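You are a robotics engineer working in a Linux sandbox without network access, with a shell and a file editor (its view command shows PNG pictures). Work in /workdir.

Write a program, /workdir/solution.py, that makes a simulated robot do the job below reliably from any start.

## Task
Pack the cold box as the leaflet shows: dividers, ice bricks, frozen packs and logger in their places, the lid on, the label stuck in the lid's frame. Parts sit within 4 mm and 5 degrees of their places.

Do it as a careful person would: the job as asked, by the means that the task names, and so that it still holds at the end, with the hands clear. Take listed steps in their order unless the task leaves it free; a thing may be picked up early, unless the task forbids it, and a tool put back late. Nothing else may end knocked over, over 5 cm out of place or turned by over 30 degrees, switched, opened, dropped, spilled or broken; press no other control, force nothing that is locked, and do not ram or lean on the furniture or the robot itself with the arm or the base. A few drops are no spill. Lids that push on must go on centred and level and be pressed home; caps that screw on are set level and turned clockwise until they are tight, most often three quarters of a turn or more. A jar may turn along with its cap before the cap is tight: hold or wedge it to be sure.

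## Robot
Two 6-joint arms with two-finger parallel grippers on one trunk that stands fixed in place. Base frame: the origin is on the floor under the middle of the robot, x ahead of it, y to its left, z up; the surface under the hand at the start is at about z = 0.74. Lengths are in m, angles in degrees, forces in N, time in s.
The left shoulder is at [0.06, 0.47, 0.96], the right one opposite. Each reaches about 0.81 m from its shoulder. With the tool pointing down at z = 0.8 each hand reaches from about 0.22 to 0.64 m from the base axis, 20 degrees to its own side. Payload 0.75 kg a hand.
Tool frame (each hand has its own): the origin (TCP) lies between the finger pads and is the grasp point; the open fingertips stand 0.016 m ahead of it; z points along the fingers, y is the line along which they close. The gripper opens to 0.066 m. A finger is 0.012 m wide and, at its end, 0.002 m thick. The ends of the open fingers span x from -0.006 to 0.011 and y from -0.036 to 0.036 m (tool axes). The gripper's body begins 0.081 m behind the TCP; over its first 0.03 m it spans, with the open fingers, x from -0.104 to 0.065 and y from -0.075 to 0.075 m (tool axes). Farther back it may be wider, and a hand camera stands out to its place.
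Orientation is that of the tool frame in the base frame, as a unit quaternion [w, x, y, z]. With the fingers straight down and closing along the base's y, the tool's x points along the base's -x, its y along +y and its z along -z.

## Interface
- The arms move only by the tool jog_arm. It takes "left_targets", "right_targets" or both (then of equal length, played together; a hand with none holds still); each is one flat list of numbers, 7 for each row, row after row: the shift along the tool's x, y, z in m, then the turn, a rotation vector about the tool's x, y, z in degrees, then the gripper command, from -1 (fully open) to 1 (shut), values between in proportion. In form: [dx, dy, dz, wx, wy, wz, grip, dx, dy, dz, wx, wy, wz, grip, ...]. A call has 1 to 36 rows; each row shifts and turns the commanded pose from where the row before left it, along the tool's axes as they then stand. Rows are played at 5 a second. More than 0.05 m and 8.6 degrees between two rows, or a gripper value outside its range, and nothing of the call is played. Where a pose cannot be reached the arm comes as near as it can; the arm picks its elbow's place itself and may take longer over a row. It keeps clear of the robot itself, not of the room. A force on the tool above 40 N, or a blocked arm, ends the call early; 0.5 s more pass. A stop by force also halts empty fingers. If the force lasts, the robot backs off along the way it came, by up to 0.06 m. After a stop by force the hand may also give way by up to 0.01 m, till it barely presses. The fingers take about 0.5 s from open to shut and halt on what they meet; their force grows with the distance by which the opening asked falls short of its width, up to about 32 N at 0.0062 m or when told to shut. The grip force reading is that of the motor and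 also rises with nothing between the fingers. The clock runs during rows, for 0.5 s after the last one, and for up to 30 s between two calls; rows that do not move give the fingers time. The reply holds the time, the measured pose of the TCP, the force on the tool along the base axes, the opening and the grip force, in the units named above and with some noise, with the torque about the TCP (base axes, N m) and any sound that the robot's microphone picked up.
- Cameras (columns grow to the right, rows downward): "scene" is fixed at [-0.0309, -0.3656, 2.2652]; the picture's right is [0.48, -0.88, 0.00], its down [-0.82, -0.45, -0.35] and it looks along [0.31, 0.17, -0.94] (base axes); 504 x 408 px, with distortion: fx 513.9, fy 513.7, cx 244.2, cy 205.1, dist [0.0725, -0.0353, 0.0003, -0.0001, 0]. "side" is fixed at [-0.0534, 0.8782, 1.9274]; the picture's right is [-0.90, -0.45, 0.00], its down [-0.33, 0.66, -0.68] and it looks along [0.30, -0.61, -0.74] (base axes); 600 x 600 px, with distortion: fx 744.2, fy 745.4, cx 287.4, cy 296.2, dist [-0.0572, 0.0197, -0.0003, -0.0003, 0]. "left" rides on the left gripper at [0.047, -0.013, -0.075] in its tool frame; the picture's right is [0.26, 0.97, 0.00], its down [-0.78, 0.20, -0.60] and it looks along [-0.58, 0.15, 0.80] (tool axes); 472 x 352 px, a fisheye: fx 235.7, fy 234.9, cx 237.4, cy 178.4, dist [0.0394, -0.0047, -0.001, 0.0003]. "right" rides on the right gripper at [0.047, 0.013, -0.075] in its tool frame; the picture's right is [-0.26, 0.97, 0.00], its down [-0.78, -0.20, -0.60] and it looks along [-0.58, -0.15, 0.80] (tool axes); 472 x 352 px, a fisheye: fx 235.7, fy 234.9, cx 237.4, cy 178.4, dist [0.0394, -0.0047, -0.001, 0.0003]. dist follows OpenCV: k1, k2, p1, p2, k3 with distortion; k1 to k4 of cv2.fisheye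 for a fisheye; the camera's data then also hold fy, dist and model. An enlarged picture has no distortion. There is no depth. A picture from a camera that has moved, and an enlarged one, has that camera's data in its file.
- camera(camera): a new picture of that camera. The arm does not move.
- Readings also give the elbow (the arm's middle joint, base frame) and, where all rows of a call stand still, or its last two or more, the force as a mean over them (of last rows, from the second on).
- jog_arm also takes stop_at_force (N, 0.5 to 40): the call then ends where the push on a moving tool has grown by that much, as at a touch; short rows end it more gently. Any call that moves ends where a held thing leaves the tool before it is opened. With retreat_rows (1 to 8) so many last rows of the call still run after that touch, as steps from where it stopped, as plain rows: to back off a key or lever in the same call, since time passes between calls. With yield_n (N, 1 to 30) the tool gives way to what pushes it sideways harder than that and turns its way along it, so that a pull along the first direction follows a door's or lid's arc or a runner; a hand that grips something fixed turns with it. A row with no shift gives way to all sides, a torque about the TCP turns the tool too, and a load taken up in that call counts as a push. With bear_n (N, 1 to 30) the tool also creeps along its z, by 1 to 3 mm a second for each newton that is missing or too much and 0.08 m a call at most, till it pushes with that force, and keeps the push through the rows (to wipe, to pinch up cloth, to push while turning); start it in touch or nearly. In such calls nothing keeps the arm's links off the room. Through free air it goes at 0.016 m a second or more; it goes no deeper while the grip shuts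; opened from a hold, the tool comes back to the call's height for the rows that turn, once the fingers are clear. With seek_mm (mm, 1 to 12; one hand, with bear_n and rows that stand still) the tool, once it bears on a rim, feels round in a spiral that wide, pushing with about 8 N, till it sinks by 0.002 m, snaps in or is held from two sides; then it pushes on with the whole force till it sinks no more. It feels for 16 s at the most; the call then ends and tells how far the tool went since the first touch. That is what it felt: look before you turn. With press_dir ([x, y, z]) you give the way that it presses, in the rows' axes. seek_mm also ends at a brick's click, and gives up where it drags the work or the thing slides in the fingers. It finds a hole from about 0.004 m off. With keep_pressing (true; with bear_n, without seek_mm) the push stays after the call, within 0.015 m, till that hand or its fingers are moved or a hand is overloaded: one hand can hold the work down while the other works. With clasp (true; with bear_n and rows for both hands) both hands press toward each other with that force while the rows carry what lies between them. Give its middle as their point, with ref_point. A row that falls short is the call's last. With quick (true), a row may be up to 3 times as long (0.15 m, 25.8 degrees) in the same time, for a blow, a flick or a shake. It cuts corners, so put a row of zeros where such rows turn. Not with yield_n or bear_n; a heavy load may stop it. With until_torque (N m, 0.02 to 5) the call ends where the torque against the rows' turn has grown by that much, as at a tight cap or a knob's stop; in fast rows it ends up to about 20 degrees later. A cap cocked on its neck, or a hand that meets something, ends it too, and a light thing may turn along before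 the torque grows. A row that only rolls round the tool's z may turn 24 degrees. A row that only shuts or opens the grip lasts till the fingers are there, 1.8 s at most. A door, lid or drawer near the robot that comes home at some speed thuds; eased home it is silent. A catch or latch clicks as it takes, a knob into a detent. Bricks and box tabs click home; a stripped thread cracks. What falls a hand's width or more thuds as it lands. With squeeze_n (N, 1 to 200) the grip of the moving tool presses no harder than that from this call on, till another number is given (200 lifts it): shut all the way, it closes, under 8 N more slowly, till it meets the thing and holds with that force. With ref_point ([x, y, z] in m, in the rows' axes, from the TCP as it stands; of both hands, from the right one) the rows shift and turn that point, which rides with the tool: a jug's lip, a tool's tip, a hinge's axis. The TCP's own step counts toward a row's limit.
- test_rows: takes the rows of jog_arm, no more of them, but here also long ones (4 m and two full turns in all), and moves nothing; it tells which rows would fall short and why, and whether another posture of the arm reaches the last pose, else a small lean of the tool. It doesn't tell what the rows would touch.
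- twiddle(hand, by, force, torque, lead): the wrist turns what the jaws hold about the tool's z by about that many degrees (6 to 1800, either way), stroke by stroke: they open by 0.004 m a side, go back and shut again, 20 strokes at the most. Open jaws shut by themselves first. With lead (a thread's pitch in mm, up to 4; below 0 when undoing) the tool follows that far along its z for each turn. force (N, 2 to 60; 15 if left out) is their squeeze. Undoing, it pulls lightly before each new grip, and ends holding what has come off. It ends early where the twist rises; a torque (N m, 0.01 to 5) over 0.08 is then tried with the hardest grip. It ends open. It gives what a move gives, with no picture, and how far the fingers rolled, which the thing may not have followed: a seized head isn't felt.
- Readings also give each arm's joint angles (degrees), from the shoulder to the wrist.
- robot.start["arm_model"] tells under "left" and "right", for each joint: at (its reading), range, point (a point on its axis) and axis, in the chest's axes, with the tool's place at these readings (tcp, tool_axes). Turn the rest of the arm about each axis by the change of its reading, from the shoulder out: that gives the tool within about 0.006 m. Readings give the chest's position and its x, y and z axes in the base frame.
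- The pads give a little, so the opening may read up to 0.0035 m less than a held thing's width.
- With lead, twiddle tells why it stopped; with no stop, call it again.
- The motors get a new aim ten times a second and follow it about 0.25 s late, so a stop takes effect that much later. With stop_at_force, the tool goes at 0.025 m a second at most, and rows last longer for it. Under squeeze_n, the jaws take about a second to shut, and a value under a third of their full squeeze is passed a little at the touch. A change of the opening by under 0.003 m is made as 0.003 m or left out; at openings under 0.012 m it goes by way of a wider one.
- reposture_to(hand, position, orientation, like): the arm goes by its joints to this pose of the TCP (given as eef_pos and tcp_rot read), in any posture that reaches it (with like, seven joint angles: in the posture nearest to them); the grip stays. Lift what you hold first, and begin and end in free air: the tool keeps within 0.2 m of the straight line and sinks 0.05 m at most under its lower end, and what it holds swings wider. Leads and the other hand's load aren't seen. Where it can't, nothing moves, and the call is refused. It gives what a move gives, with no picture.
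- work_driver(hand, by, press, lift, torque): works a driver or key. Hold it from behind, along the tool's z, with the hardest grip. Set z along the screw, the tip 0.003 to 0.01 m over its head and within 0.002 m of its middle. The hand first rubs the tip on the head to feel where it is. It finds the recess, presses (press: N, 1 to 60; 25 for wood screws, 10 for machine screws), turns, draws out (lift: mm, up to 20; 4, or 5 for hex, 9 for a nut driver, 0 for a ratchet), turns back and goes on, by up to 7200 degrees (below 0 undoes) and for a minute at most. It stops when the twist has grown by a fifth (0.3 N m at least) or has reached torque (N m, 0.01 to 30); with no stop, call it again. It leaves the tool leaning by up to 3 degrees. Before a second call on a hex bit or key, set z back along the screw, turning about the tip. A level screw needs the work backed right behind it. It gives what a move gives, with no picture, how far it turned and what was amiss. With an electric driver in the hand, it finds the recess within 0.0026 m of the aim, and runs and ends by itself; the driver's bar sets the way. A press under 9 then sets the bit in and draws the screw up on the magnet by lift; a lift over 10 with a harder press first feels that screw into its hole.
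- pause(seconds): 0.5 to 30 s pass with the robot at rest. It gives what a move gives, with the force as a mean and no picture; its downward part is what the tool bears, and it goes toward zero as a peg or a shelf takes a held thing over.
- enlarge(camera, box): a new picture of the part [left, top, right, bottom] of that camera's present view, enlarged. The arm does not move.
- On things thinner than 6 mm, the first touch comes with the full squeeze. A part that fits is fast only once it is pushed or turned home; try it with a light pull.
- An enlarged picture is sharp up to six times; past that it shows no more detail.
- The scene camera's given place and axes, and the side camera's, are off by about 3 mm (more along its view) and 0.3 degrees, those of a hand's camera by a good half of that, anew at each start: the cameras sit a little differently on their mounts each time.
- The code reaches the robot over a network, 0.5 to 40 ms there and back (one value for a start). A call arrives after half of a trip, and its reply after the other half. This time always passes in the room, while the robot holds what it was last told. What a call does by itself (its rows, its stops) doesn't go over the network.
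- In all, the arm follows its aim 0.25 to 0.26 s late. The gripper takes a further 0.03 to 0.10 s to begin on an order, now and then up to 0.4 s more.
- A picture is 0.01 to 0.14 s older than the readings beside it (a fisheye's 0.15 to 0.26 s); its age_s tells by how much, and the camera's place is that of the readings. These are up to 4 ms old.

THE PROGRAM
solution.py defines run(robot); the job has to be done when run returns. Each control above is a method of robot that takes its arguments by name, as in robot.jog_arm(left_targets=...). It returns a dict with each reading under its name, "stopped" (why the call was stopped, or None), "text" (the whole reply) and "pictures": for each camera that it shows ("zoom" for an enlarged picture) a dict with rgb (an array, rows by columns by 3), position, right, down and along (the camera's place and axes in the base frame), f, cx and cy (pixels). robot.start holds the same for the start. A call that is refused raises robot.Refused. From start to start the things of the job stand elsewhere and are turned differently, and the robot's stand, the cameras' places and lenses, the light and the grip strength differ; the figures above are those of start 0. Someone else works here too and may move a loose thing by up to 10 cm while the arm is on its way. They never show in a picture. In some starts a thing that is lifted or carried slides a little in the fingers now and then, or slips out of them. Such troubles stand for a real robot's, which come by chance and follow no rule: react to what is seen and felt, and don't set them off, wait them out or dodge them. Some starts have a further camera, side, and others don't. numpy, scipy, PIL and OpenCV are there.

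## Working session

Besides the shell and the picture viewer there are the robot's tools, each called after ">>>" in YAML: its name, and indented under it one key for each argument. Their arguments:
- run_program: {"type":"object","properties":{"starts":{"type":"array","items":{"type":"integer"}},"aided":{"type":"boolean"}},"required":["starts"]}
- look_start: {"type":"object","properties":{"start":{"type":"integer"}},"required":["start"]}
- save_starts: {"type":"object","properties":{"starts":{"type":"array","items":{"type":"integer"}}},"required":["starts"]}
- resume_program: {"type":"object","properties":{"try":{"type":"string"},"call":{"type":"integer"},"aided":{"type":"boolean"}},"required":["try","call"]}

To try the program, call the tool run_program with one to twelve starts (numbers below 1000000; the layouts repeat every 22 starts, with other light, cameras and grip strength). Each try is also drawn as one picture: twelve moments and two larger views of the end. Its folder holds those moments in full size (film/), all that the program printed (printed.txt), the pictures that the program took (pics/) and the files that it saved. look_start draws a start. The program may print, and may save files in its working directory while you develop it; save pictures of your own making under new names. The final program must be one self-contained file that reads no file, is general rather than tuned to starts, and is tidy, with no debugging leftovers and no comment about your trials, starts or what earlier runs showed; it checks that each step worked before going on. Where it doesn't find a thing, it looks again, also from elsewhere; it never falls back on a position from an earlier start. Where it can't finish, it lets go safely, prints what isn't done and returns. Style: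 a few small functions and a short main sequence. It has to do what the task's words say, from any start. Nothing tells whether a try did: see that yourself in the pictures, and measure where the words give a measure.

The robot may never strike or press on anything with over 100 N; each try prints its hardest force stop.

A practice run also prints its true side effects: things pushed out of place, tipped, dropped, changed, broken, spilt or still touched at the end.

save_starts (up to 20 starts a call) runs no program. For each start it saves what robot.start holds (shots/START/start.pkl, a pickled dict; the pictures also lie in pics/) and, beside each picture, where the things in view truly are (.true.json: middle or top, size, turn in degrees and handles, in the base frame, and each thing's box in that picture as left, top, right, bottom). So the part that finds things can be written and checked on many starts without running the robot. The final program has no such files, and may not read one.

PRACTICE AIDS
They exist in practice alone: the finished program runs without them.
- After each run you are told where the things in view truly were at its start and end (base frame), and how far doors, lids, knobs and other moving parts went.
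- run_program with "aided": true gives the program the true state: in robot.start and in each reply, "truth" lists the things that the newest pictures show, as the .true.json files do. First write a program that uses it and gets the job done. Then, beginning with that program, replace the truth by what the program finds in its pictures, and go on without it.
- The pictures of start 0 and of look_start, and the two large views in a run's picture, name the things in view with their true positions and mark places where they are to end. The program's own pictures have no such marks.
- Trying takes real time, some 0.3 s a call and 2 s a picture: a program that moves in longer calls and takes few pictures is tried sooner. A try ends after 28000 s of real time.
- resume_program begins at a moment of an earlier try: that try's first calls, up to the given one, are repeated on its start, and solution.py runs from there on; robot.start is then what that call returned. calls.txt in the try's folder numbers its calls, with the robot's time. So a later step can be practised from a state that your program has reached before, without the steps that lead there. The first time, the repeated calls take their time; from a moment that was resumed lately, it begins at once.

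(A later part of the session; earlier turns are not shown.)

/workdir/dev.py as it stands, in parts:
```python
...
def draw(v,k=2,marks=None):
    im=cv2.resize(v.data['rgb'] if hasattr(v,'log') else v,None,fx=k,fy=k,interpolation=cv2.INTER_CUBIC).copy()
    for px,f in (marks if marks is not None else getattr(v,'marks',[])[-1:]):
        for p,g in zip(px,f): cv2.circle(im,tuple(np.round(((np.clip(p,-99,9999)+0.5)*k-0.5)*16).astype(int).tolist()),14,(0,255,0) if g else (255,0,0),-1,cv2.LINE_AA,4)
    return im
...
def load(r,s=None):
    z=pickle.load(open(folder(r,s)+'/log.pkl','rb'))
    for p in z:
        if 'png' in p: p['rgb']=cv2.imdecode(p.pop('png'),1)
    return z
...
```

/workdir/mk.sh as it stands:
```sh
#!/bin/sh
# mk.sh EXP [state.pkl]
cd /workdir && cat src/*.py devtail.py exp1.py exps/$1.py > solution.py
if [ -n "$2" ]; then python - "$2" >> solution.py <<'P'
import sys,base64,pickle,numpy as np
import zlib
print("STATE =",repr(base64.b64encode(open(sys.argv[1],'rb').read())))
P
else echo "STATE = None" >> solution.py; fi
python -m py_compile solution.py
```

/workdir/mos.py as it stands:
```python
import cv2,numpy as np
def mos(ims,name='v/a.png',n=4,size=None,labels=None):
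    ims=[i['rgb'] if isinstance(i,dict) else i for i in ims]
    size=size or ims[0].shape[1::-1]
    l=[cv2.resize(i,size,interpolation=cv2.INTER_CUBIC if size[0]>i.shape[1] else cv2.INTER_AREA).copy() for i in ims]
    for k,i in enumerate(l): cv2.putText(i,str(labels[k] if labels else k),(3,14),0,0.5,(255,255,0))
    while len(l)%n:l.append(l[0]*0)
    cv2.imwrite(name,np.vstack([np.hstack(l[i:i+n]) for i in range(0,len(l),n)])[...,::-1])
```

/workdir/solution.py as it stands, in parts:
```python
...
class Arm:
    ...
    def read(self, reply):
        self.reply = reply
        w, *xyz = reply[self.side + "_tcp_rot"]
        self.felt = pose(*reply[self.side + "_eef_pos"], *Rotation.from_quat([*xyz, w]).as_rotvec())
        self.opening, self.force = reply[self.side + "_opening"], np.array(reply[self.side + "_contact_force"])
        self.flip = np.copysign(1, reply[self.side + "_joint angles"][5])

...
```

```bash
cd /workdir && grep -n "ON_TABLE" -r src exps | head; python -m pyflakes --version 2>&1 | head -1; cat > und.py <<'E'
import sys, dis, builtins, types
src = open(sys.argv[1] if len(sys.argv) > 1 else "solution.py").read()
code = compile(src, "s", "exec")
stored = {i.argval for i in dis.get_instructions(code) if i.opname in ("STORE_NAME", "STORE_GLOBAL")}
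used = set()
def walk(c):
    for i in dis.get_instructions(c):
        if i.opname in ("LOAD_GLOBAL", "LOAD_NAME"):
            used.add(i.argval)
            if i.argval not in stored and not hasattr(builtins, i.argval): print("undefined", i.argval, c.co_name)
    for k in c.co_consts:
        if isinstance(k, types.CodeType): walk(k)
walk(code)
print("unused", stored - used)
E
python und.py; cat sm.sh lg.sh et.py dev.py
```

```text
src/g_label.py:20:        share = bench.look([arm], label, ON_TABLE)[0]
exps/lab2.py:11:    R.move(raised(lab.pose @ flat(-0.08, 0.05, 45), 1.03), lab.pose @ flat(-0.08, 0.05, 45)); g.look([R], lab, ON_TABLE); log(R.reply["right_joint angles"]); shots(g, lab.pose[:3, 3] - (0.08, 0, 0), 0.15, "pre")
exps/lab2.py:13:    R.move(lab.pose @ flat(-0.07, 0.012, 35), speed=0.05); g.look([R], lab, ON_TABLE); shots(g, lab.pose[:3, 3] - (0.08, 0, 0), 0.15, "pre2")
exps/lab2.py:14:    R.move(lab.pose @ flat(-0.065, 0.0, 35), lab.pose @ flat(-0.043, 0.0, 35), speed=0.03); g.look([R], lab, ON_TABLE); shots(g, lab.pose[:3, 3] - (0.06, 0, 0), 0.1, "at")
python3.13: No module named pyflakes
undefined ON_TABLE peel
unused {'hpic', 'time', 'run'}
#!/bin/bash
# sm.sh run starts : one line per start with the unusual events
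r=$1; shift
for s in "$@"; do f=$(printf "runs/%03d_start%s/log.txt" $r $s); echo -n "$s: "
awk '/^##/{st=$2" "substr($3,1,6)} /RETRY|STOP|EVENT/{printf "[%s: %s] ", st, substr($0,1,90)} END{print "last " st}' $f; done
#!/bin/bash
# lg.sh run start from to : compact log
f=$(printf "runs/%03d_start%s/log.txt" $1 $2)
sed -n "/$3/,/$4/p" $f | sed -E "s/np.float64\(([0-9.]{3,4})[0-9.]*\)/\1/g" | sed -E 's/\[ +/[/g; s/ +/ /g; s/ \]/]/g; s/ sd \[[^]]*\]//; s/ off \[[^]]*\]//; s/-0\.([] ])/0\1/g; s/([0-9])\.([] ])/\1\2/g' | cut -c1-${5:-130} | sed -z 's/\n pic/ #/g'
import re,sys,numpy as np
r=int(sys.argv[1])
for s in sys.argv[2:]:
    print('start',s)
    for blk in open(f'runs/{r:03d}_start{s}/log.txt').read().split('## ')[1:]:
        e=[np.array(x.split(),float) for x in re.findall(r'est-true \[([^]]*)\]',blk)]
        print(blk.split('\n')[0][:14].ljust(14),' | '.join('%3.0f%3.0f%3.0f'%tuple(np.round(x)+0.0) for x in e[:9]))
import glob,pickle,json,time,sys,os
from mos import mos
for f in sorted(glob.glob('/workdir/src/*.py')): exec(compile(open(f).read(),f,'exec'))
np.set_printoptions(precision=3,suppress=True,linewidth=220)
U=np.array([MM]*3+[DEG]*3)
def draw(v,k=2,marks=None):
    im=cv2.resize(v.data['rgb'] if hasattr(v,'log') else v,None,fx=k,fy=k,interpolation=cv2.INTER_CUBIC).copy()
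    for px,f in (marks if marks is not None else getattr(v,'marks',[])[-1:]):
        for p,g in zip(px,f): cv2.circle(im,tuple(np.round(((np.clip(p,-99,9999)+0.5)*k-0.5)*16).astype(int).tolist()),14,(0,255,0) if g else (255,0,0),-1,cv2.LINE_AA,4)
    return im
def log(*a): print(*a)
def folder(r,s=None): return sorted(glob.glob(f'/workdir/runs/{r:03d}_*' if s is None else f'/workdir/runs/{r:03d}_start{s}'))[0]
def load(r,s=None):
    z=pickle.load(open(folder(r,s)+'/log.pkl','rb'))
    for p in z:
        if 'png' in p: p['rgb']=cv2.imdecode(p.pop('png'),1)
    return z
def startof(r): return int(sorted(glob.glob(f'/workdir/runs/{r:03d}_*'))[0].split('start')[1].split('_')[0])
def true0(s,n): return [t for t in json.load(open(f'/workdir/shots/{s%22}/pics/000_scene.true.json'))['things'] if n in t['name']]
class Fake:
    def __init__(s,n): s.start=pickle.load(open(f'/workdir/shots/{n}/start.pkl','rb'))
def note(*a,**k): pass
def show(r,s,idx,name='v/a.png',n=4,size=(472,352),marks=True):
    z=load(r,s);idx=[i for i in idx if i<len(z)]
    mos([draw(z[i]['rgb'],2,z[i].get('marks',[]) if marks else []) for i in idx],name,n=n,size=size,labels=[f"{i} {z[i]['cam'][0]} {z[i]['tag']}" for i in idx])
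```

```bash
cd /workdir && sed -i 's/ON_TABLE/slack(2, 2, 1, 0.7, 0.3, 1.5)/' src/g_label.py && ./mk.sh all1 && python und.py
```

```text
unused {'run', 'hpic', 'time'}
```

>>> run_program:
  starts: [3,9,0]
  aided: true

```text
start 3: the program ran to its end; ended at 858 s after 407 calls; force stops 0; side effects: none; picture: runs/022_start3/film.png
truly, at the start (base frame, m): card divider middle [0.399, -0.268, 0.799], turned -106.0 degrees; card divider middle [0.389, -0.306, 0.799], turned -106.0 degrees; card divider middle [0.378, -0.345, 0.799], turned -106.0 degrees; card divider middle [0.367, -0.383, 0.799], turned -106.0 degrees; card divider middle [0.356, -0.422, 0.799], turned -106.0 degrees; card divider middle [0.346, -0.46, 0.799], turned -106.0 degrees; ice brick middle [0.615, 0.317, 0.805], turned -62.0 degrees; ice brick middle [0.642, 0.265, 0.805], turned -62.0 degrees; ice brick middle [0.669, 0.214, 0.805], turned -62.0 degrees; frozen portion pack middle [0.433, 0.425, 0.808], turned -102.0 degrees; frozen portion pack middle [0.416, 0.363, 0.808], turned -102.0 degrees; frozen portion pack middle [0.4, 0.302, 0.808], turned -102.0 degrees; frozen portion pack middle [0.383, 0.24, 0.808], turned -102.0 degrees; temperature logger middle [0.524, -0.225, 0.782], turned -100.0 degrees; cold box lid middle [0.651, -0.015, 0.765], turned -90.0 degrees; shipping label middle [0.563, -0.373, 0.815], turned -89.0 degrees
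truly, at the end (base frame, m): card divider middle [0.411, 0.094, 0.818], turned -90.0 degrees; card divider middle [0.411, 0.017, 0.818], turned -90.0 degrees; card divider middle [0.411, 0.056, 0.818], turned -90.0 degrees; card divider middle [0.411, -0.012, 0.818], turned -90.0 degrees; card divider middle [0.413, -0.051, 0.818], turned -90.0 degrees; card divider middle [0.412, -0.089, 0.818], turned -90.0 degrees; ice brick middle [0.413, 0.003, 0.824], turned -90.0 degrees; ice brick middle [0.412, -0.102, 0.824], turned -90.0 degrees; ice brick middle [0.414, 0.11, 0.824], turned -90.0 degrees; frozen portion pack middle [0.415, -0.032, 0.827], turned -89.0 degrees; frozen portion pack middle [0.411, 0.076, 0.827], turned -89.0 degrees; frozen portion pack middle [0.414, 0.039, 0.827], turned -89.0 degrees; frozen portion pack middle [0.414, -0.068, 0.827], turned -89.0 degrees; temperature logger middle [0.413, -0.136, 0.845], turned -90.0 degrees; cold box lid middle [0.413, -0.017, 0.92], turned -90.0 degrees; shipping label middle [0.412, -0.016, 0.925], turned -90.0 degrees

start 9: the program ran to its end; ended at 880 s after 414 calls; force stops 0; side effects: none; picture: runs/022_start9/film.png
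truly, at the start (base frame, m): card divider middle [0.364, -0.231, 0.799], turned -94.0 degrees; card divider middle [0.361, -0.27, 0.799], turned -94.0 degrees; card divider middle [0.358, -0.31, 0.799], turned -94.0 degrees; card divider middle [0.355, -0.35, 0.799], turned -94.0 degrees; card divider middle [0.353, -0.39, 0.799], turned -94.0 degrees; card divider middle [0.35, -0.43, 0.799], turned -94.0 degrees; ice brick middle [0.608, 0.327, 0.805], turned -105.0 degrees; ice brick middle [0.593, 0.271, 0.805], turned -105.0 degrees; ice brick middle [0.579, 0.214, 0.805], turned -105.0 degrees; frozen portion pack middle [0.354, 0.426, 0.808], turned -80.0 degrees; frozen portion pack middle [0.362, 0.362, 0.808], turned -80.0 degrees; frozen portion pack middle [0.369, 0.299, 0.808], turned -80.0 degrees; frozen portion pack middle [0.376, 0.235, 0.808], turned -80.0 degrees; temperature logger middle [0.544, -0.303, 0.782], turned -92.0 degrees; cold box lid middle [0.651, -0.015, 0.765], turned -90.0 degrees; shipping label middle [0.554, -0.413, 0.815], turned -125.0 degrees
truly, at the end (base frame, m): card divider middle [0.411, 0.094, 0.818], turned -90.0 degrees; card divider middle [0.412, 0.054, 0.818], turned -90.0 degrees; card divider middle [0.411, 0.018, 0.818], turned -90.0 degrees; card divider middle [0.412, -0.013, 0.818], turned -90.0 degrees; card divider middle [0.412, -0.05, 0.818], turned -90.0 degrees; card divider middle [0.413, -0.089, 0.818], turned -90.0 degrees; ice brick middle [0.411, 0.003, 0.824], turned -90.0 degrees; ice brick middle [0.412, 0.11, 0.824], turned -90.0 degrees; ice brick middle [0.413, -0.102, 0.824], turned -90.0 degrees; frozen portion pack middle [0.414, 0.077, 0.827], turned -86.0 degrees; frozen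 portion pack middle [0.41, -0.03, 0.827], turned -87.0 degrees; frozen portion pack middle [0.414, 0.037, 0.827], turned -85.0 degrees; frozen portion pack middle [0.412, -0.067, 0.827], turned -87.0 degrees; temperature logger middle [0.411, -0.135, 0.845], turned -90.0 degrees; cold box lid middle [0.413, -0.017, 0.92], turned -90.0 degrees; shipping label middle [0.413, -0.042, 0.925], turned -91.0 degrees
FAILED the label does not lie in the lid's frame

start 0: the program ran to its end; ended at 919 s after 429 calls; force stops 0; side effects: none; picture: runs/022_start0/film.png
truly, at the start (base frame, m): card divider middle [0.36, -0.284, 0.799], turned -84.0 degrees; card divider middle [0.364, -0.324, 0.799], turned -84.0 degrees; card divider middle [0.368, -0.364, 0.799], turned -84.0 degrees; card divider middle [0.373, -0.403, 0.799], turned -84.0 degrees; card divider middle [0.377, -0.443, 0.799], turned -84.0 degrees; card divider middle [0.381, -0.483, 0.799], turned -84.0 degrees; ice brick middle [0.571, 0.321, 0.805], turned -86.0 degrees; ice brick middle [0.575, 0.263, 0.805], turned -86.0 degrees; ice brick middle [0.579, 0.205, 0.805], turned -86.0 degrees; frozen portion pack middle [0.345, 0.434, 0.808], turned -69.0 degrees; frozen portion pack middle [0.364, 0.373, 0.808], turned -69.0 degrees; frozen portion pack middle [0.383, 0.311, 0.808], turned -69.0 degrees; frozen portion pack middle [0.402, 0.25, 0.808], turned -69.0 degrees; temperature logger middle [0.597, -0.278, 0.782], turned -83.0 degrees; cold box lid middle [0.655, -0.019, 0.765], turned -86.0 degrees; shipping label middle [0.566, -0.388, 0.815], turned -84.0 degrees
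truly, at the end (base frame, m): card divider middle [0.41, 0.095, 0.818], turned -90.0 degrees; card divider middle [0.41, 0.057, 0.818], turned -90.0 degrees; card divider middle [0.41, 0.018, 0.818], turned -90.0 degrees; card divider middle [0.411, -0.049, 0.818], turned -90.0 degrees; card divider middle [0.412, -0.087, 0.818], turned -90.0 degrees; card divider middle [0.41, -0.011, 0.818], turned -90.0 degrees; ice brick middle [0.414, -0.101, 0.824], turned -90.0 degrees; ice brick middle [0.411, 0.11, 0.824], turned -90.0 degrees; ice brick middle [0.412, 0.005, 0.824], turned -90.0 degrees; frozen portion pack middle [0.413, 0.078, 0.827], turned -85.0 degrees; frozen portion pack middle [0.412, 0.039, 0.827], turned -85.0 degrees; frozen portion pack middle [0.414, -0.029, 0.827], turned -85.0 degrees; frozen portion pack middle [0.413, -0.066, 0.827], turned -85.0 degrees; temperature logger middle [0.411, -0.135, 0.845], turned -90.0 degrees; cold box lid middle [0.357, -0.015, 0.926], turned -88.0 degrees; shipping label middle [0.38, -0.017, 0.93], turned -89.0 degrees
FAILED the label does not lie in the lid's frame
```

```bash
cd /workdir && ./sm.sh 22 3 9 0; ./lg.sh 22 0 '## lid' 'XXX' 170; grep -h SEAT runs/022_start*/log.txt | sed -E 's/ +/ /g'
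```

```text
3: last label 
9: last label 
0: [divider 0.109: EVENT the divider is not where it was] last label 
## lid 0
 plan 0.011 right 0 [35 -0.011 -0.01 0.008 0.013 0.008]
 mv r 788.4 [0.606 -0.107 0.848] miss [-0.9 1.5 -3 -0.1 0.1 0.3] F [2.5 1.2 3.8] 0.0657
 see r 0.9 [0.9 -1.3 0.4 0.3 0.2 0] box [404 -16.2 -0.2] li0.90/249 # 114
 loc r [-0.4 0.5 -0.8 -0.1 -0.2 0.1]
 TRUE [0.655, -0.019, 0.765] -86.0 0 [0.74, 0.79] est-true [0.5 0.2 0.4] rot [0.3 0.3 3.9]
 mv r 790.1 [0.616 -0.108 0.816] miss [-0.4 1 -3 0.1 0.4 -0.2] F [-14.9 -10.7 1.9] 0.0437
 mv r 791.9 [0.635 -0.106 0.789] miss [-1 1.7 -0.8 0.1 0.3 -0.1] F [-17.7 -12 3.9] 0.0437
 grip r 0.0232 32.2
 in hand [-0.309 0 0.741 0 -0.4 0]
 mv r 795.4 [0.635 -0.106 0.853] miss [-1.2 0.5 -6.7 -0.2 0.9 0] F [-0.6 1 -7] 0.0232
 mv r 799.5 [0.386 -0.103 0.985] miss [-0.5 -1.5 0.7 -0.3 -0.4 0] F [7 10.8 -1] 0.0232
 lower 0.03 lean 0.0 foot [-0.1 -1.8 30.4 -0.3 -0.4 0]
 mv r 801.2 [0.385 -0.102 0.97] miss [-0.8 -0.6 0.8 -0.2 -0.3 0.2] F [-1.4 -2.3 0.7] 0.0232
 lower 0.015 lean 0.0 foot [-0.8 -0.7 15.6 -0.2 -0.3 0.2]
 see l 0.86 [-0.1 0.1 -1.4 -0.3 -0.1 0] box [404 -16.3 -0.2] bo0.74/93 li0.86/383 pa0.89/31 la0.56/14 # 115
 see r 0.85 [1 -0.7 0.1 -0.1 0 -0.1] box [404 -16.3 -0.1] li0.85/118 la0.93/63 # 116
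 loc l [0.5 -0.5 0.9 0.2 0.1 -0.1]
 loc r [-0.8 1.1 -2 0.1 0.2 0]
 TRUE [0.41, -0.016, 0.942] -90.0 1 [0.915, 0.969] est-true [0.1 1 2.4] rot [-0.2 0.1 0]
 mv r 803.1 [0.385 -0.102 0.959] miss [0.3 -0.4 1.4 -0.1 -0.2 0] F [0.6 1.5 2.9] 0.0232
 lower 0.003 lean 0.0 foot [0.4 -0.4 4.3 -0.1 -0.2 0]
 mv r 808.9 [0.386 -0.101 0.946] miss [1 0 1.6 0.1 -0.2 -0.1] F [0.8 1.3 2.5] 0.0232
 lower -0.01 lean 0.0 foot [1.3 0.1 -8.2 0.1 -0.2 -0.1]
 in hand [0.685 -0.657 0.83 -0.146 -0.403 -0.096]
 grip r 0.0301 0.0
 mv r 811.3 [0.386 -0.102 0.97] miss [-0.5 -0.3 -0.3 0 0 -0.5] F [-0.8 -0.1 -6.3] 0.0301
 see l 0.88 [0.5 -1.1 1.2 0 0.3 -0.2] box [403.9 -16.2 -0.1] bo0.92/44 li0.88/429 la1.00/58 # 117
 see r 0.93 [1 -1 1.1 0.2 0.4 -0.1] box [403.9 -16.3 -0.1] li0.93/165 la0.96/110 # 118
 loc l [0.1 -0.1 1 0 -0.1 0.1]
 loc r [0.2 0.4 -1.2 -0.1 0.1 0.1]
 TRUE [0.412, -0.015, 0.92] -90.0 0 [0.895, 0.945] est-true [-0.1 0 1.1] rot [0.2 0.4 -0.1]
 SEAT lid [0.88 0.93] [1 -1 1.1 0.2 0.4 -0.1]
SAVE lid0 811.3
## label
 mv r 818.3 [0.403 -0.288 1.075] miss [-0.8 -1.7 0.1 0.9 0.3 0] F [-9.2 1.2 -2.8] 0.066
 see r 1.0 None box [404.2 -16.5 -0.1] bo1.00/47 li0.79/387 # 119
 loc r [-1.2 0.7 -0.9 -0.4 0.3 0.2]
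 repost [0.639 2.189 -9.27 -0.543 1.462 0.257] [8.6, -1.0, 0.0, 138.8, 0.6, -48.2, -86.8] None
 mv r 824.9 [0.462 -0.397 0.857] miss [-3.2 -1 -6.6 -0.1 1 -0.3] F [-2.2 -2 3.6] 0.0201
 see r 0.99 [-3.5 0.6 1.2 0.8 -0.4 -0.2] box [404.5 -16.4 0] bo0.90/18 li0.90/19 la0.99/104 # 120
 loc r [0.4 -0.2 0.9 0.6 0.6 0.5]
 TRUE [0.566, -0.388, 0.815] -84.0 0 [0.814, 0.816] est-true [-3.9 1.5 1.2] rot [0.8 -0.4 5.6]
 mv r 826.2 [0.471 -0.396 0.829] miss [-2.3 -0.9 -3 -0.2 0.5 0.3] F [-5.3 0.3 4.8] 0.0201
 see r 0.99 [-0.7 -0.4 -0.7 -0.6 -0.3 0] box [404.5 -16.5 -0.1] bo1.00/9 la0.99/104 # 121
 loc r [0.2 0.2 0.3 -0.1 0.3 0.1]
 TRUE [0.566, -0.388, 0.815] -84.0 0 [0.814, 0.816] est-true [-4.6 1 0.5] rot [0.2 -0.7 5.6]
 mv r 828.5 [0.497 -0.391 0.823] miss [-1.6 1.5 -1.6 -0.3 0.6 0.5] F [-6.4 -0.8 3.9] 0.0201
 grip r 0.0 31.9
 mv r 833.2 [0.498 -0.392 0.877] miss [0.1 0.6 -0.4 -0.1 -0.1 0.2] F [1.8 1.1 4.3] 0.0
 mv r 835.5 [0.501 -0.393 1.035] miss [-1.6 0 -5.1 -0.1 0.7 0] F [-0.9 -1.1 -6.8] 0.0
 mv r 840.7 [0.366 -0.015 0.99] miss [0.4 -0.8 -5.7 -1.2 -0.8 0] F [-4.4 -10.8 1] 0.0
 see l 0.98 None box [404.5 -16.8 -0.1] bo0.98/50 li0.85/402 # 122
 see r 0.0 None box [404.3 -16.6 -0.1] li0.96/160 # 123
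 loc l [-0.2 1.5 -0.3 0.1 -0.1 0.1]
 loc r [1.5 -2 -0.7 -0.2 0.1 0.2]
 mv r 844.7 [0.347 -0.015 0.948] miss [2.7 -0.9 -2.8 -0.6 -0.6 -0.2] F [0.3 0.4 3.8] 0.0
 sight [-1.4 0.5 0.1 2.9 -4 -0.6] -0.1798875961399283 [(0.88, 329.), (1.0, 48.0)] [([0.412, -0.015, 0.92], -90.0, [0.895, 0.945]), ([0.416, -0.018, 0.936], -91.0, [0.925, # 124
 mv r 847.6 [0.365 -0.013 0.986] miss [1.4 -1 -8.9 -1.1 0.1 -0.2] F [-1.7 -7 -1.4] 0.0
 mv r 851.2 [0.345 -0.013 0.953] miss [3.2 -1.4 1.6 0.1 -0.3 -0.4] F [0.5 -0.4 1.6] 0.0
 sight [0.8 -2.3 -0.1 3 -4 -0.6] -0.1967384486222958 [(0.90, 338.), (1.0, 48.0)] [([0.41, -0.013, 0.921], -90.0, [0.895, 0.947]), ([0.414, -0.016, 0.938], -90.0, [0.926,  # 125
 mv r 853.9 [0.362 -0.009 0.993] miss [0.4 0.2 -2.4 -0.3 -0.2 -0.1] F [-1.2 0.4 -1.9] 0.0
 mv r 857.6 [0.343 -0.012 0.953] miss [3.6 -2.4 2.2 0.1 -0.3 -0.5] F [1.5 -1.9 2.4] 0.0
 sight [1.5 -4.1 -0.4 3 -4 -0.7] -0.20267354581434094 [(0.90, 335.), (0.97, 47.0)] [([0.408, -0.011, 0.923], -89.0, [0.896, 0.95]), ([0.413, -0.014, 0.94], -90.0, [0.928, # 126
 mv r 860.6 [0.359 -0.008 0.993] miss [0.9 -0.9 -2.6 -0.3 -0.1 -0.1] F [-0.7 -2.9 -3.2] 0.0
 mv r 864.3 [0.341 -0.009 0.955] miss [4.4 -1.6 3.7 0.3 -0.4 -0.6] F [1.4 1.2 3.1] 0.0
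 sight [2 -4.7 -0.5 3.2 0.2 -0.4] -0.2779634709786084 [(0.50, 189.), (1.0, 48.0)] [([0.407, -0.008, 0.926], -89.0, [0.896, 0.956]), ([0.411, -0.011, 0.942], -89.0, [0.931 # 127
 mv r 867.0 [0.356 -0.008 0.995] miss [-0.3 -0.3 0 0.1 0.1 -0.1] F [4.1 12.3 -2.9] 0.0
 mv r 870.8 [0.339 -0.011 0.954] miss [4.4 -2.1 3.5 0.4 -0.2 -0.9] F [1.6 -2.6 1.2] 0.0
 sight [1.4 -3.7 -0.4 2.2 1.2 -0.5] -0.2633133188615932 [(0.43, 160.), (0.89, 43.0)] [([0.405, -0.009, 0.929], -89.0, [0.897, 0.962]), ([0.409, -0.012, 0.944], -89.0, [0. # 128
 mv r 873.5 [0.352 -0.008 0.996] miss [-1.7 0.9 0.6 0 0.2 0.1] F [1.9 9.9 -2.9] 0.0
 mv r 877.2 [0.334 -0.011 0.953] miss [1.9 -1 2.2 0.2 -0.4 -0.3] F [0.6 3.1 2] 0.0
 sight [-0.3 -3.7 1.3 -5.1 3.5 3] -0.06271201024708015 [(0.19, 73.0), (1.0, 48.0)] [([0.381, -0.009, 0.928], -88.0, [0.903, 0.953]), ([0.405, -0.012, 0.942], -88.0, [0.93 # 129
 mv l 884.2 [0.454 -0.012 0.958] miss [2.6 1.1 -0.7 0.4 0.1 0.2] F [1.5 -0.8 2.8] 0.0
 mv l 886.9 [0.456 -0.014 0.949] miss [4.2 -1.2 19.8 -1.4 -1.3 0.3] F [7.7 -7 13.3] 0.0
 mv l 888.4 [0.433 -0.014 0.954] miss [1.2 -0.6 -5.4 0.4 0.1 -0.2] F [10.5 -11.5 1] 0.0
 mv l 891.0 [0.435 -0.017 0.948] miss [2.6 -4 18.7 -1.9 -1.2 0.4] F [8 -8.7 9.9] 0.0 # 130 # 131
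 T {'name': 'cold box lid', 'centre': [0.382, -0.013, 0.926], 'size': [0.318, 0.2, 0.05], 'yaw': -89.0, 'tilt': 3, 'foot_top_z': [0.895, 0.956]}
 T {'name': 'shipping label', 'centre': [0.406, -0.016, 0.936], 'size': [0.076, 0.114, 0.0], 'yaw': -89.0, 'tilt': 4, 'foot_top_z': [0.926, 0.946]}
 grip r 0.004 0.1 # 132 # 133
 T {'name': 'cold box lid', 'centre': [0.381, -0.014, 0.925], 'size': [0.318, 0.2, 0.05], 'yaw': -89.0, 'tilt': 3, 'foot_top_z': [0.894, 0.955]}
 T {'name': 'shipping label', 'centre': [0.405, -0.016, 0.935], 'size': [0.076, 0.114, 0.0], 'yaw': -90.0, 'tilt': 3, 'foot_top_z': [0.925, 0.945]}
 mv r 895.5 [0.312 -0.014 0.951] miss [1.2 0.3 0.2 0.2 -0.3 0] F [3.2 8.3 -3.4] 0.004
 mv r 897.4 [0.259 -0.116 1.031] miss [0.6 -2.1 3.2 0.5 -0.7 -0.2] F [0.6 8.4 -2.9] 0.004
 mv l 899.0 [0.414 -0.013 0.955] miss [0.7 -0.4 -3.6 0.2 0 -0.1] F [9.9 -10.3 1] 0.0
 mv l 901.5 [0.415 -0.016 0.948] miss [2.2 -2.9 19.3 -1.9 -1 0.3] F [5.1 -4.7 14.6] 0.0
 mv l 903.1 [0.396 -0.014 0.957] miss [1.1 -0.6 -1.7 0.1 -0.1 -0.2] F [10.8 -13 1.1] 0.0
 mv l 905.8 [0.398 -0.014 0.949] miss [2.4 -1.1 20.3 -1.6 -1.2 0.5] F [2.9 -1.1 16.5] 0.0
 mv l 907.6 [0.377 -0.013 0.959] miss [0.8 0.5 0.1 0.1 -0.2 0.3] F [7.9 -11.3 0.9] 0.0
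 mv l 910.3 [0.378 -0.015 0.951] miss [2.1 -1.8 21.5 -1.8 -0.9 0.5] F [0.8 1.1 16.1] 0.0
 mv l 912.1 [0.358 -0.013 0.96] miss [0.4 -0.4 1 0.1 0 0.2] F [6.7 -9 0.6] 0.0
 mv l 915.0 [0.36 -0.015 0.951] miss [2.4 -2.3 21.8 -1.7 -0.9 0.4] F [0.6 1.8 16.5] 0.0
 mv l 919.1 [0.403 0.256 1.077] miss [-2.3 2.5 2.2 -0.7 0.2 0] F [8.1 -2.4 0.2] 0.0657
 see l 0.89 None box [404.3 -16.8 -0.1] bo0.89/42 li0.37/180 # 134
 loc l [0 1.1 -0.1 0 -0.1 -0.2]
 sight [-0.5 -2.2 -0.8 1.1 0.6 -0.2] 0.0 [(0.44, 165.), (0.10, 5.0)] [([0.357, -0.015, 0.926], -88.0, [0.895, 0.958]), ([0.38, -0.017, 0.93], -89.0, [0.926, 0.934])] # 135
 SEAT divider [0. 0.64] [ 0.6 0.4 -1.2 -0. 0. -0.1]
 SEAT divider [0.66 0.79] [ 1.4 -0.6 -0.8 0.3 0.1 -0.2]
 SEAT divider [0.76 0.75] [-0.1 -0.7 -0.6 0.1 -0.1 0.2]
 SEAT divider [0.66 0.73] [-0.5 -0.5 -1.1 0.1 0. 0.3]
 SEAT divider [0.61 0.73] [-0.2 -0.6 -0.6 0.3 0.2 0.5]
 SEAT divider [0.68 0.74] [-0. -1. -0.5 -0. -0.1 0.7]
 SEAT brick [0.87 0.62] [0.1 0.9 5.9 0.1 0.6 0.7]
 SEAT brick [0.85 1. ] [0.2 0.7 2.9 0.1 0.7 0.6]
 SEAT brick [0.93 0.98] [-0.5 -0.1 1.8 0. -0.1 0. ]
 SEAT pack [0.54 0.4 ] [-1.9 0.3 9.6 0. 0.2 0.4]
 SEAT pack [0.68 0.44] [-0.7 -0.9 8.1 -1. 0. -0.3]
 SEAT pack [0.59 0.64] [-0.1 1.6 -1.5 1.7 0.3 -1. ]
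 SEAT pack [0.67 0.61] [-0. 1.9 -1.3 1.7 0.4 -0.8]
 SEAT logger [1. 1.] [ 1.3 -1.6 0.7 -0.9 -0.2 -1.7]
 SEAT lid [0.88 0.93] [ 1. -1. 1.1 0.2 0.4 -0.1]
 SEAT divider [0. 0.65] [ 0.2 -0.1 1.4 0. -0.1 -0.2]
 SEAT divider [0.66 0.77] [-0.1 -0.5 -1.2 0.3 0.3 -0.4]
 SEAT divider [0.65 0.79] [-0.1 -0.7 -1.6 0.2 0.2 -0.1]
 SEAT divider [0.66 0.7 ] [-0.2 -0.8 -1.9 0.2 0.2 0. ]
 SEAT divider [0.62 0.71] [-0.7 -0.4 -0.6 0.3 0.1 0.1]
 SEAT divider [0.62 0.85] [ 0.2 -0.7 -0.1 -0.1 0.1 0. ]
 SEAT brick [0.87 0.6 ] [-1.8 0.8 4.4 0.2 0.9 0.8]
 SEAT brick [0.87 0.96] [-1.8 -0.3 4.6 0. 0.2 0.3]
 SEAT brick [0.86 1. ] [-0.3 1. 1.7 -0.5 -0.4 -0.5]
 SEAT pack [0.57 0.28] [-1.5 -0.2 9.3 -0.4 0. 0. ]
 SEAT pack [0.74 0.46] [-0.6 -1.4 7.3 1.1 0.1 -0.5]
 SEAT pack [0.51 0.35] [-0.3 -0.5 8.8 0.1 0. -0.7]
 SEAT pack [0.75 0.51] [-1. 1.8 -2.2 1.4 0.4 -0.8]
 SEAT logger [1. 0.43] [ 1.2 -1.2 2.2 -0.4 -0. -0.6]
 SEAT lid [0.82 0.96] [-0.7 -1. 1.4 0.2 0.3 -0.2]
 SEAT divider [0. 0.64] [ 0.2 -0.2 1. 0. -0. -0.1]
 SEAT divider [0.61 0.82] [ 0. -0.8 -1.1 0.2 0.2 -0.1]
 SEAT divider [0.65 0.8 ] [ 0.3 -0.6 -0.9 0.1 -0. 0.2]
 SEAT divider [0.66 0.73] [-0.8 -0.2 -1.6 0.1 0.1 0. ]
 SEAT divider [0.65 0.69] [-0.4 -1.1 -1. 0.5 0.1 0.2]
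 SEAT divider [0.66 0.84] [-0.1 -0.9 -0.4 -0. 0.1 0.2]
 SEAT brick [0.87 0.92] [-0.6 1.5 3.9 0.3 0.9 0.6]
 SEAT brick [0.87 0.94] [-2.2 0.8 4.1 -0.7 0.3 -0.1]
 SEAT brick [0.91 0.99] [ 0.1 1. 1.3 -0.4 -0.3 -0.6]
 SEAT pack [0.36 0.38] [-2.2 -0.2 3.8 -0.1 -0.3 -0.3]
 SEAT pack [0.59 0.54] [-1.7 0.7 -0.8 1.2 0.3 -0.6]
 SEAT pack [0.5 0.42] [-0.3 -2. 8.3 -0.5 0.3 -0.7]
 SEAT pack [0.71 0.56] [ 0.5 2.2 -1.4 2.1 0.3 -0.5]
 SEAT logger [1. 1.] [-0.3 -2.3 1.7 -0.4 -0. 0.5]
 SEAT lid [0.85 0.95] [-0.8 0.8 -0.6 0.1 0.4 0.1]
```

```bash
cd /workdir && ./lg.sh 22 9 '## label' 'XXX' 230 | grep -v "^ loc\|^ TRUE"
```

```text
## label
 mv r 777.5 [0.403 -0.28 1.076] miss [-1.8 -1.7 0.9 0.8 0.2 0.3] F [-9.4 1.2 -3.6] 0.066
 see r 0.98 None box [405.8 -8.7 -0.2] bo0.98/49 li0.85/417 # 114
 repost [0.741 -1.764 -3.814 0.199 0.663 -0.02] [23.5, 2.0, 0.0, 135.1, 46.2, -55.0, -116.5] None
 mv r 784.3 [0.468 -0.36 0.856] miss [-2.8 -3.4 -6.8 -0.5 0.9 -0.5] F [-0.8 -0.7 4.4] 0.0201
 see r 0.93 [-2.4 -0.2 0 0.1 -0.3 0.2] box [406 -8.8 -0.2] la0.93/99 # 115
 mv r 785.6 [0.476 -0.36 0.828] miss [-2 2.4 -2.6 -0.4 0.7 0.5] F [-5.4 -2.1 4.8] 0.0201
 see r 0.88 [-0.9 -0.7 0.1 0 -0.1 -0.2] box [406 -8.8 -0.2] la0.88/101 # 116
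 mv r 787.9 [0.496 -0.376 0.821] miss [-1.7 1.1 -2.8 0 0.4 0.3] F [-6.2 -0.9 5.5] 0.0201
 grip r 0.0003 32.1
 mv r 792.4 [0.499 -0.379 0.876] miss [0.7 -2 -1.1 0.3 0.3 -0.3] F [3.8 0.4 -0.4] 0.0
 mv r 794.5 [0.501 -0.38 1.034] miss [-0.9 -2 -6.4 0.1 1 -0.3] F [-1.2 -0.9 -7.2] 0.0
 mv r 799.7 [0.367 -0.013 0.99] miss [-1.2 -0.6 -5.6 -1 -0.5 0.1] F [-3.9 -8.6 1] 0.0
 see l 1.0 None box [405.8 -8.8 -0.2] bo1.00/46 li0.82/400 # 117
 see r 0.0 None box [405.5 -8.7 -0.2] li0.95/160 # 118
 mv r 803.6 [0.349 -0.013 0.949] miss [3.3 -1.1 -1.6 -0.5 -0.2 -0.1] F [2.3 0.6 2.8] 0.0
 sight [-0.7 0.5 -0.1 2.8 3.4 -3.5] -0.028408611451993988 [(0.78, 291.), (0.89, 43.0)] [([0.41, -0.015, 0.92], -90.0, [0.895, 0.945]), ([0.414, -0.02, 0.937], -94.0, [0.925, 0.948])] # 119
 mv r 806.5 [0.365 -0.019 0.992] miss [-0.1 0.5 -3.7 -0.8 -0.1 0.1] F [3.1 10.9 -3] 0.0
 mv r 809.8 [0.347 -0.022 0.952] miss [3.7 -1.1 1.6 0.1 -0.6 -0.4] F [0.5 0.9 3.4] 0.0
 sight [-0.8 0.4 0 1.1 3.3 -1.3] 0.01865043962639814 [(0.73, 270.), (0.75, 36.0)] [([0.41, -0.015, 0.92], -90.0, [0.895, 0.945]), ([0.413, -0.026, 0.938], -92.0, [0.925, 0.951])] # 120
 mv r 812.7 [0.364 -0.022 0.995] miss [-0.6 1.5 -0.9 -0.3 -0.2 0.1] F [2.7 9.8 -2.5] 0.0
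 mv r 816.2 [0.347 -0.027 0.952] miss [3.6 -1.3 0.9 0.2 -0.2 -0.2] F [2 2.5 4] 0.0
 sight [-0.8 0.4 0 -0.2 3.6 -0.2] 0.006369410818775578 [(0.75, 277.), (0.77, 37.0)] [([0.41, -0.015, 0.92], -90.0, [0.895, 0.945]), ([0.412, -0.029, 0.938], -91.0, [0.925, 0.951])] # 121
 mv r 819.0 [0.366 -0.027 0.994] miss [0.7 -0.2 -1.3 -0.2 -0.2 0] F [3.8 9.9 -3.3] 0.0
 mv r 822.5 [0.346 -0.03 0.951] miss [2.6 -1.5 -0.3 0.3 0 -0.5] F [0.5 -2.4 1.9] 0.0
 sight [-0.8 0.3 0.1 -0.6 3.5 -0.3] -0.005802550919294703 [(0.74, 273.), (0.70, 34.0)] [([0.41, -0.015, 0.92], -90.0, [0.895, 0.945]), ([0.411, -0.033, 0.937], -91.0, [0.925, 0.95])] # 122
 mv r 825.2 [0.366 -0.03 0.995] miss [0.7 -0.1 -0.1 -0.3 -0.3 0.1] F [2.7 10 -3.5] 0.0
 mv r 828.8 [0.347 -0.033 0.953] miss [2.8 -1.6 1.8 0.5 -0.2 -0.3] F [0.7 2.5 3.8] 0.0
 sight [-0.8 0.3 0 -0.3 3.8 0.1] 0.013261206213272392 [(0.76, 281.), (0.68, 33.0)] [([0.41, -0.015, 0.92], -90.0, [0.895, 0.945]), ([0.412, -0.035, 0.938], -90.0, [0.925, 0.952])] # 123
 mv r 831.5 [0.366 -0.033 0.995] miss [0.5 -0.3 -0.8 0 0 -0.1] F [3.7 9.8 -3.2] 0.0
 mv r 835.0 [0.347 -0.036 0.952] miss [3 -1.6 1.3 0.2 -0.3 -0.3] F [1.3 1.4 4.4] 0.0
 sight [-0.8 0.3 0.1 0.3 3.6 0.1] 0.00996296919039988 [(0.77, 287.), (0.60, 29.0)] [([0.41, -0.015, 0.92], -90.0, [0.895, 0.945]), ([0.412, -0.039, 0.938], -90.0, [0.925, 0.951])] # 124
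 mv l 841.9 [0.457 -0.005 0.958] miss [4 0.8 -0.7 0.5 0 0.1] F [-3 2.1 1.7] 0.0
 mv l 844.7 [0.457 -0.004 0.945] miss [4.5 1 16.4 -1.2 -1.4 0.4] F [8.4 -7 10.9] 0.0
 mv l 846.4 [0.436 -0.005 0.954] miss [2.1 -0.1 -4.6 0.3 -0.3 0] F [11.9 -11.4 1.3] 0.0
 mv l 849.0 [0.436 -0.005 0.945] miss [2.8 -0.1 16 -1.3 -1 0.2] F [3.5 -3.9 13.2] 0.0 # 125 # 126
 T {'name': 'cold box lid', 'centre': [0.41, -0.015, 0.919], 'size': [0.318, 0.2, 0.05], 'yaw': -90.0, 'tilt': 0, 'foot_top_z': [0.894, 0.944]}
 T {'name': 'shipping label', 'centre': [0.411, -0.04, 0.936], 'size': [0.076, 0.114, 0.0], 'yaw': -90.0, 'tilt': 13, 'foot_top_z': [0.924, 0.948]}
 grip r 0.004 0.1 # 127 # 128
 T {'name': 'cold box lid', 'centre': [0.41, -0.016, 0.919], 'size': [0.318, 0.2, 0.05], 'yaw': -90.0, 'tilt': 0, 'foot_top_z': [0.894, 0.945]}
 T {'name': 'shipping label', 'centre': [0.411, -0.04, 0.935], 'size': [0.076, 0.114, 0.0], 'yaw': -91.0, 'tilt': 12, 'foot_top_z': [0.924, 0.946]}
 mv r 855.1 [0.315 -0.014 0.951] miss [2.2 -1.7 -0.1 -0.1 -0.6 0.1] F [-2 -9 2.2] 0.004
 mv r 857.0 [0.261 -0.113 1.028] miss [1.7 -1.4 0.3 0.1 -0.5 -0.5] F [2.3 8.1 -2.6] 0.004
 mv l 858.8 [0.415 -0.005 0.956] miss [0.1 0 -2.9 0 0.1 -0.2] F [9.5 -8.6 0.9] 0.0
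 mv l 861.3 [0.417 -0.006 0.945] miss [2 -0.5 15.9 -1.2 -0.6 0.5] F [3.5 -1.5 14.4] 0.0
 mv l 863.1 [0.398 -0.005 0.957] miss [1.5 -0.1 -1.8 0.2 0 -0.1] F [10.2 -10.4 0.7] 0.0
 mv l 865.8 [0.399 -0.005 0.945] miss [2.8 -0.3 15.8 -1.2 -1 0.4] F [-4.3 6.8 8.5] 0.0
 mv l 867.6 [0.379 -0.005 0.959] miss [1 -0.2 -0.1 0 -0.3 0.1] F [7.6 -10 1.9] 0.0
 mv l 870.3 [0.38 -0.005 0.945] miss [2.1 -0.1 15.6 -1.2 -0.7 0.3] F [1.9 -1.2 13.7] 0.0
 mv l 872.1 [0.358 -0.005 0.959] miss [-0.3 0.1 0 0.2 -0.4 0] F [8.5 -10 1.3] 0.0
 mv l 874.8 [0.36 -0.006 0.945] miss [1.4 -0.6 15.5 -1.2 -0.7 0.3] F [-2.5 3.8 11.8] 0.0
 mv l 879.2 [0.405 0.263 1.075] miss [-1.7 2.1 0.4 -1.2 0.3 0.3] F [9.7 -2.6 1.5] 0.066
 see l 0.98 None box [406 -9 -0.3] bo0.98/50 li0.81/375 # 129
 sight [-3.1 1.9 -0.1 0 3.8 -0.3] 0.0 [(0.88, 324.), (0.60, 29.0)] [([0.413, -0.017, 0.92], -90.0, [0.895, 0.945]), ([0.413, -0.042, 0.925], -91.0, [0.925, 0.926])] # 130
```

```bash
cd /workdir && ./lg.sh 22 3 '## label' 'XXX' 230 | grep "sight\|mv r" | tail -14; python - <<'E'
from dev import *
from mos import mos
ims=[];lab=[]
for s,idx in ((9,[118,119,120]),(0,[123,124,125])):
    z=load(22,s)
    for i in idx:
        ims.append(draw(z[i]['rgb'],2,z[i].get('marks',[]))); lab.append(f"{s} {i}")
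mos(ims,'v/a.png',n=3,size=(640,500),labels=lab)
E
```

```text
 mv r 791.0 [0.505 -0.372 0.876] miss [0.5 -1.6 -1.6 0.1 0.3 -0.3] F [3.3 -0.8 2.1] 0.0
 mv r 793.4 [0.509 -0.37 1.036] miss [-1.2 -1.3 -4.2 -0.2 0.6 -0.3] F [0.7 -0.3 -6.1] 0.0
 mv r 798.3 [0.379 -0.008 0.989] miss [0 -1.3 -6 -0.9 -0.4 0.3] F [-3 -8.3 0.3] 0.0
 mv r 802.4 [0.36 -0.008 0.948] miss [3.1 -1.3 -3.1 -1 -0.6 -0.3] F [0.4 0.2 2.6] 0.0
 sight [-0.5 1.1 0 -0.6 -5 -0.7] -0.0639464500520097 [(0.86, 320.), (1.0, 48.0)] [([0.411, -0.015, 0.92], -90.0, [0.895, 0.945]), ([0.412, -0.019, 0.937], -91.0, [0.925, 0.949])] # 119
 mv r 805.2 [0.378 -0.003 0.991] miss [-0.3 0.7 -4.3 -0.5 -0.3 -0.2] F [-2.5 -8.3 -0.4] 0.0
 mv r 808.8 [0.36 -0.006 0.95] miss [2.9 -2.1 -1 -0.4 -0.2 -0.5] F [0.2 1.4 2.9] 0.0
 sight [-0.5 1.2 0 -0.5 -1.8 -0.5] -0.021522109844348325 [(0.86, 322.), (1.0, 48.0)] [([0.411, -0.015, 0.92], -90.0, [0.895, 0.945]), ([0.413, -0.016, 0.938], -91.0, [0.925, 0.95])] # 120
 mv r 811.4 [0.379 -0.002 0.993] miss [0.1 0.7 -2.7 -0.4 -0.3 0.2] F [-0.3 1.2 -1.5] 0.0
 mv r 814.9 [0.36 -0.005 0.95] miss [2.5 -1.4 -1.2 -0.5 -0.2 -0.3] F [1 1.7 1.9] 0.0
 sight [-0.5 1.3 0 -0.4 0.1 0] -0.02986601522966216 [(0.83, 310.), (1.0, 48.0)] [([0.411, -0.015, 0.92], -90.0, [0.895, 0.945]), ([0.413, -0.014, 0.937], -90.0, [0.925, 0.95])] # 121
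 mv r 833.9 [0.326 -0.008 0.949] miss [2.4 -1.8 -2.2 -0.6 -0.2 0] F [3.1 10.2 -3.4] 0.0041
 mv r 835.8 [0.272 -0.108 1.028] miss [2 -2 0.2 -0.2 -0.3 -0.2] F [0.4 7.8 -3.1] 0.0041
 sight [-1.6 2.4 -0.2 -0.7 0.1 -0.3] 0.0 [(0.97, 363.), (1.0, 48.0)] [([0.413, -0.017, 0.92], -90.0, [0.895, 0.945]), ([0.412, -0.016, 0.925], -90.0, [0.925, 0.926])] # 127
```

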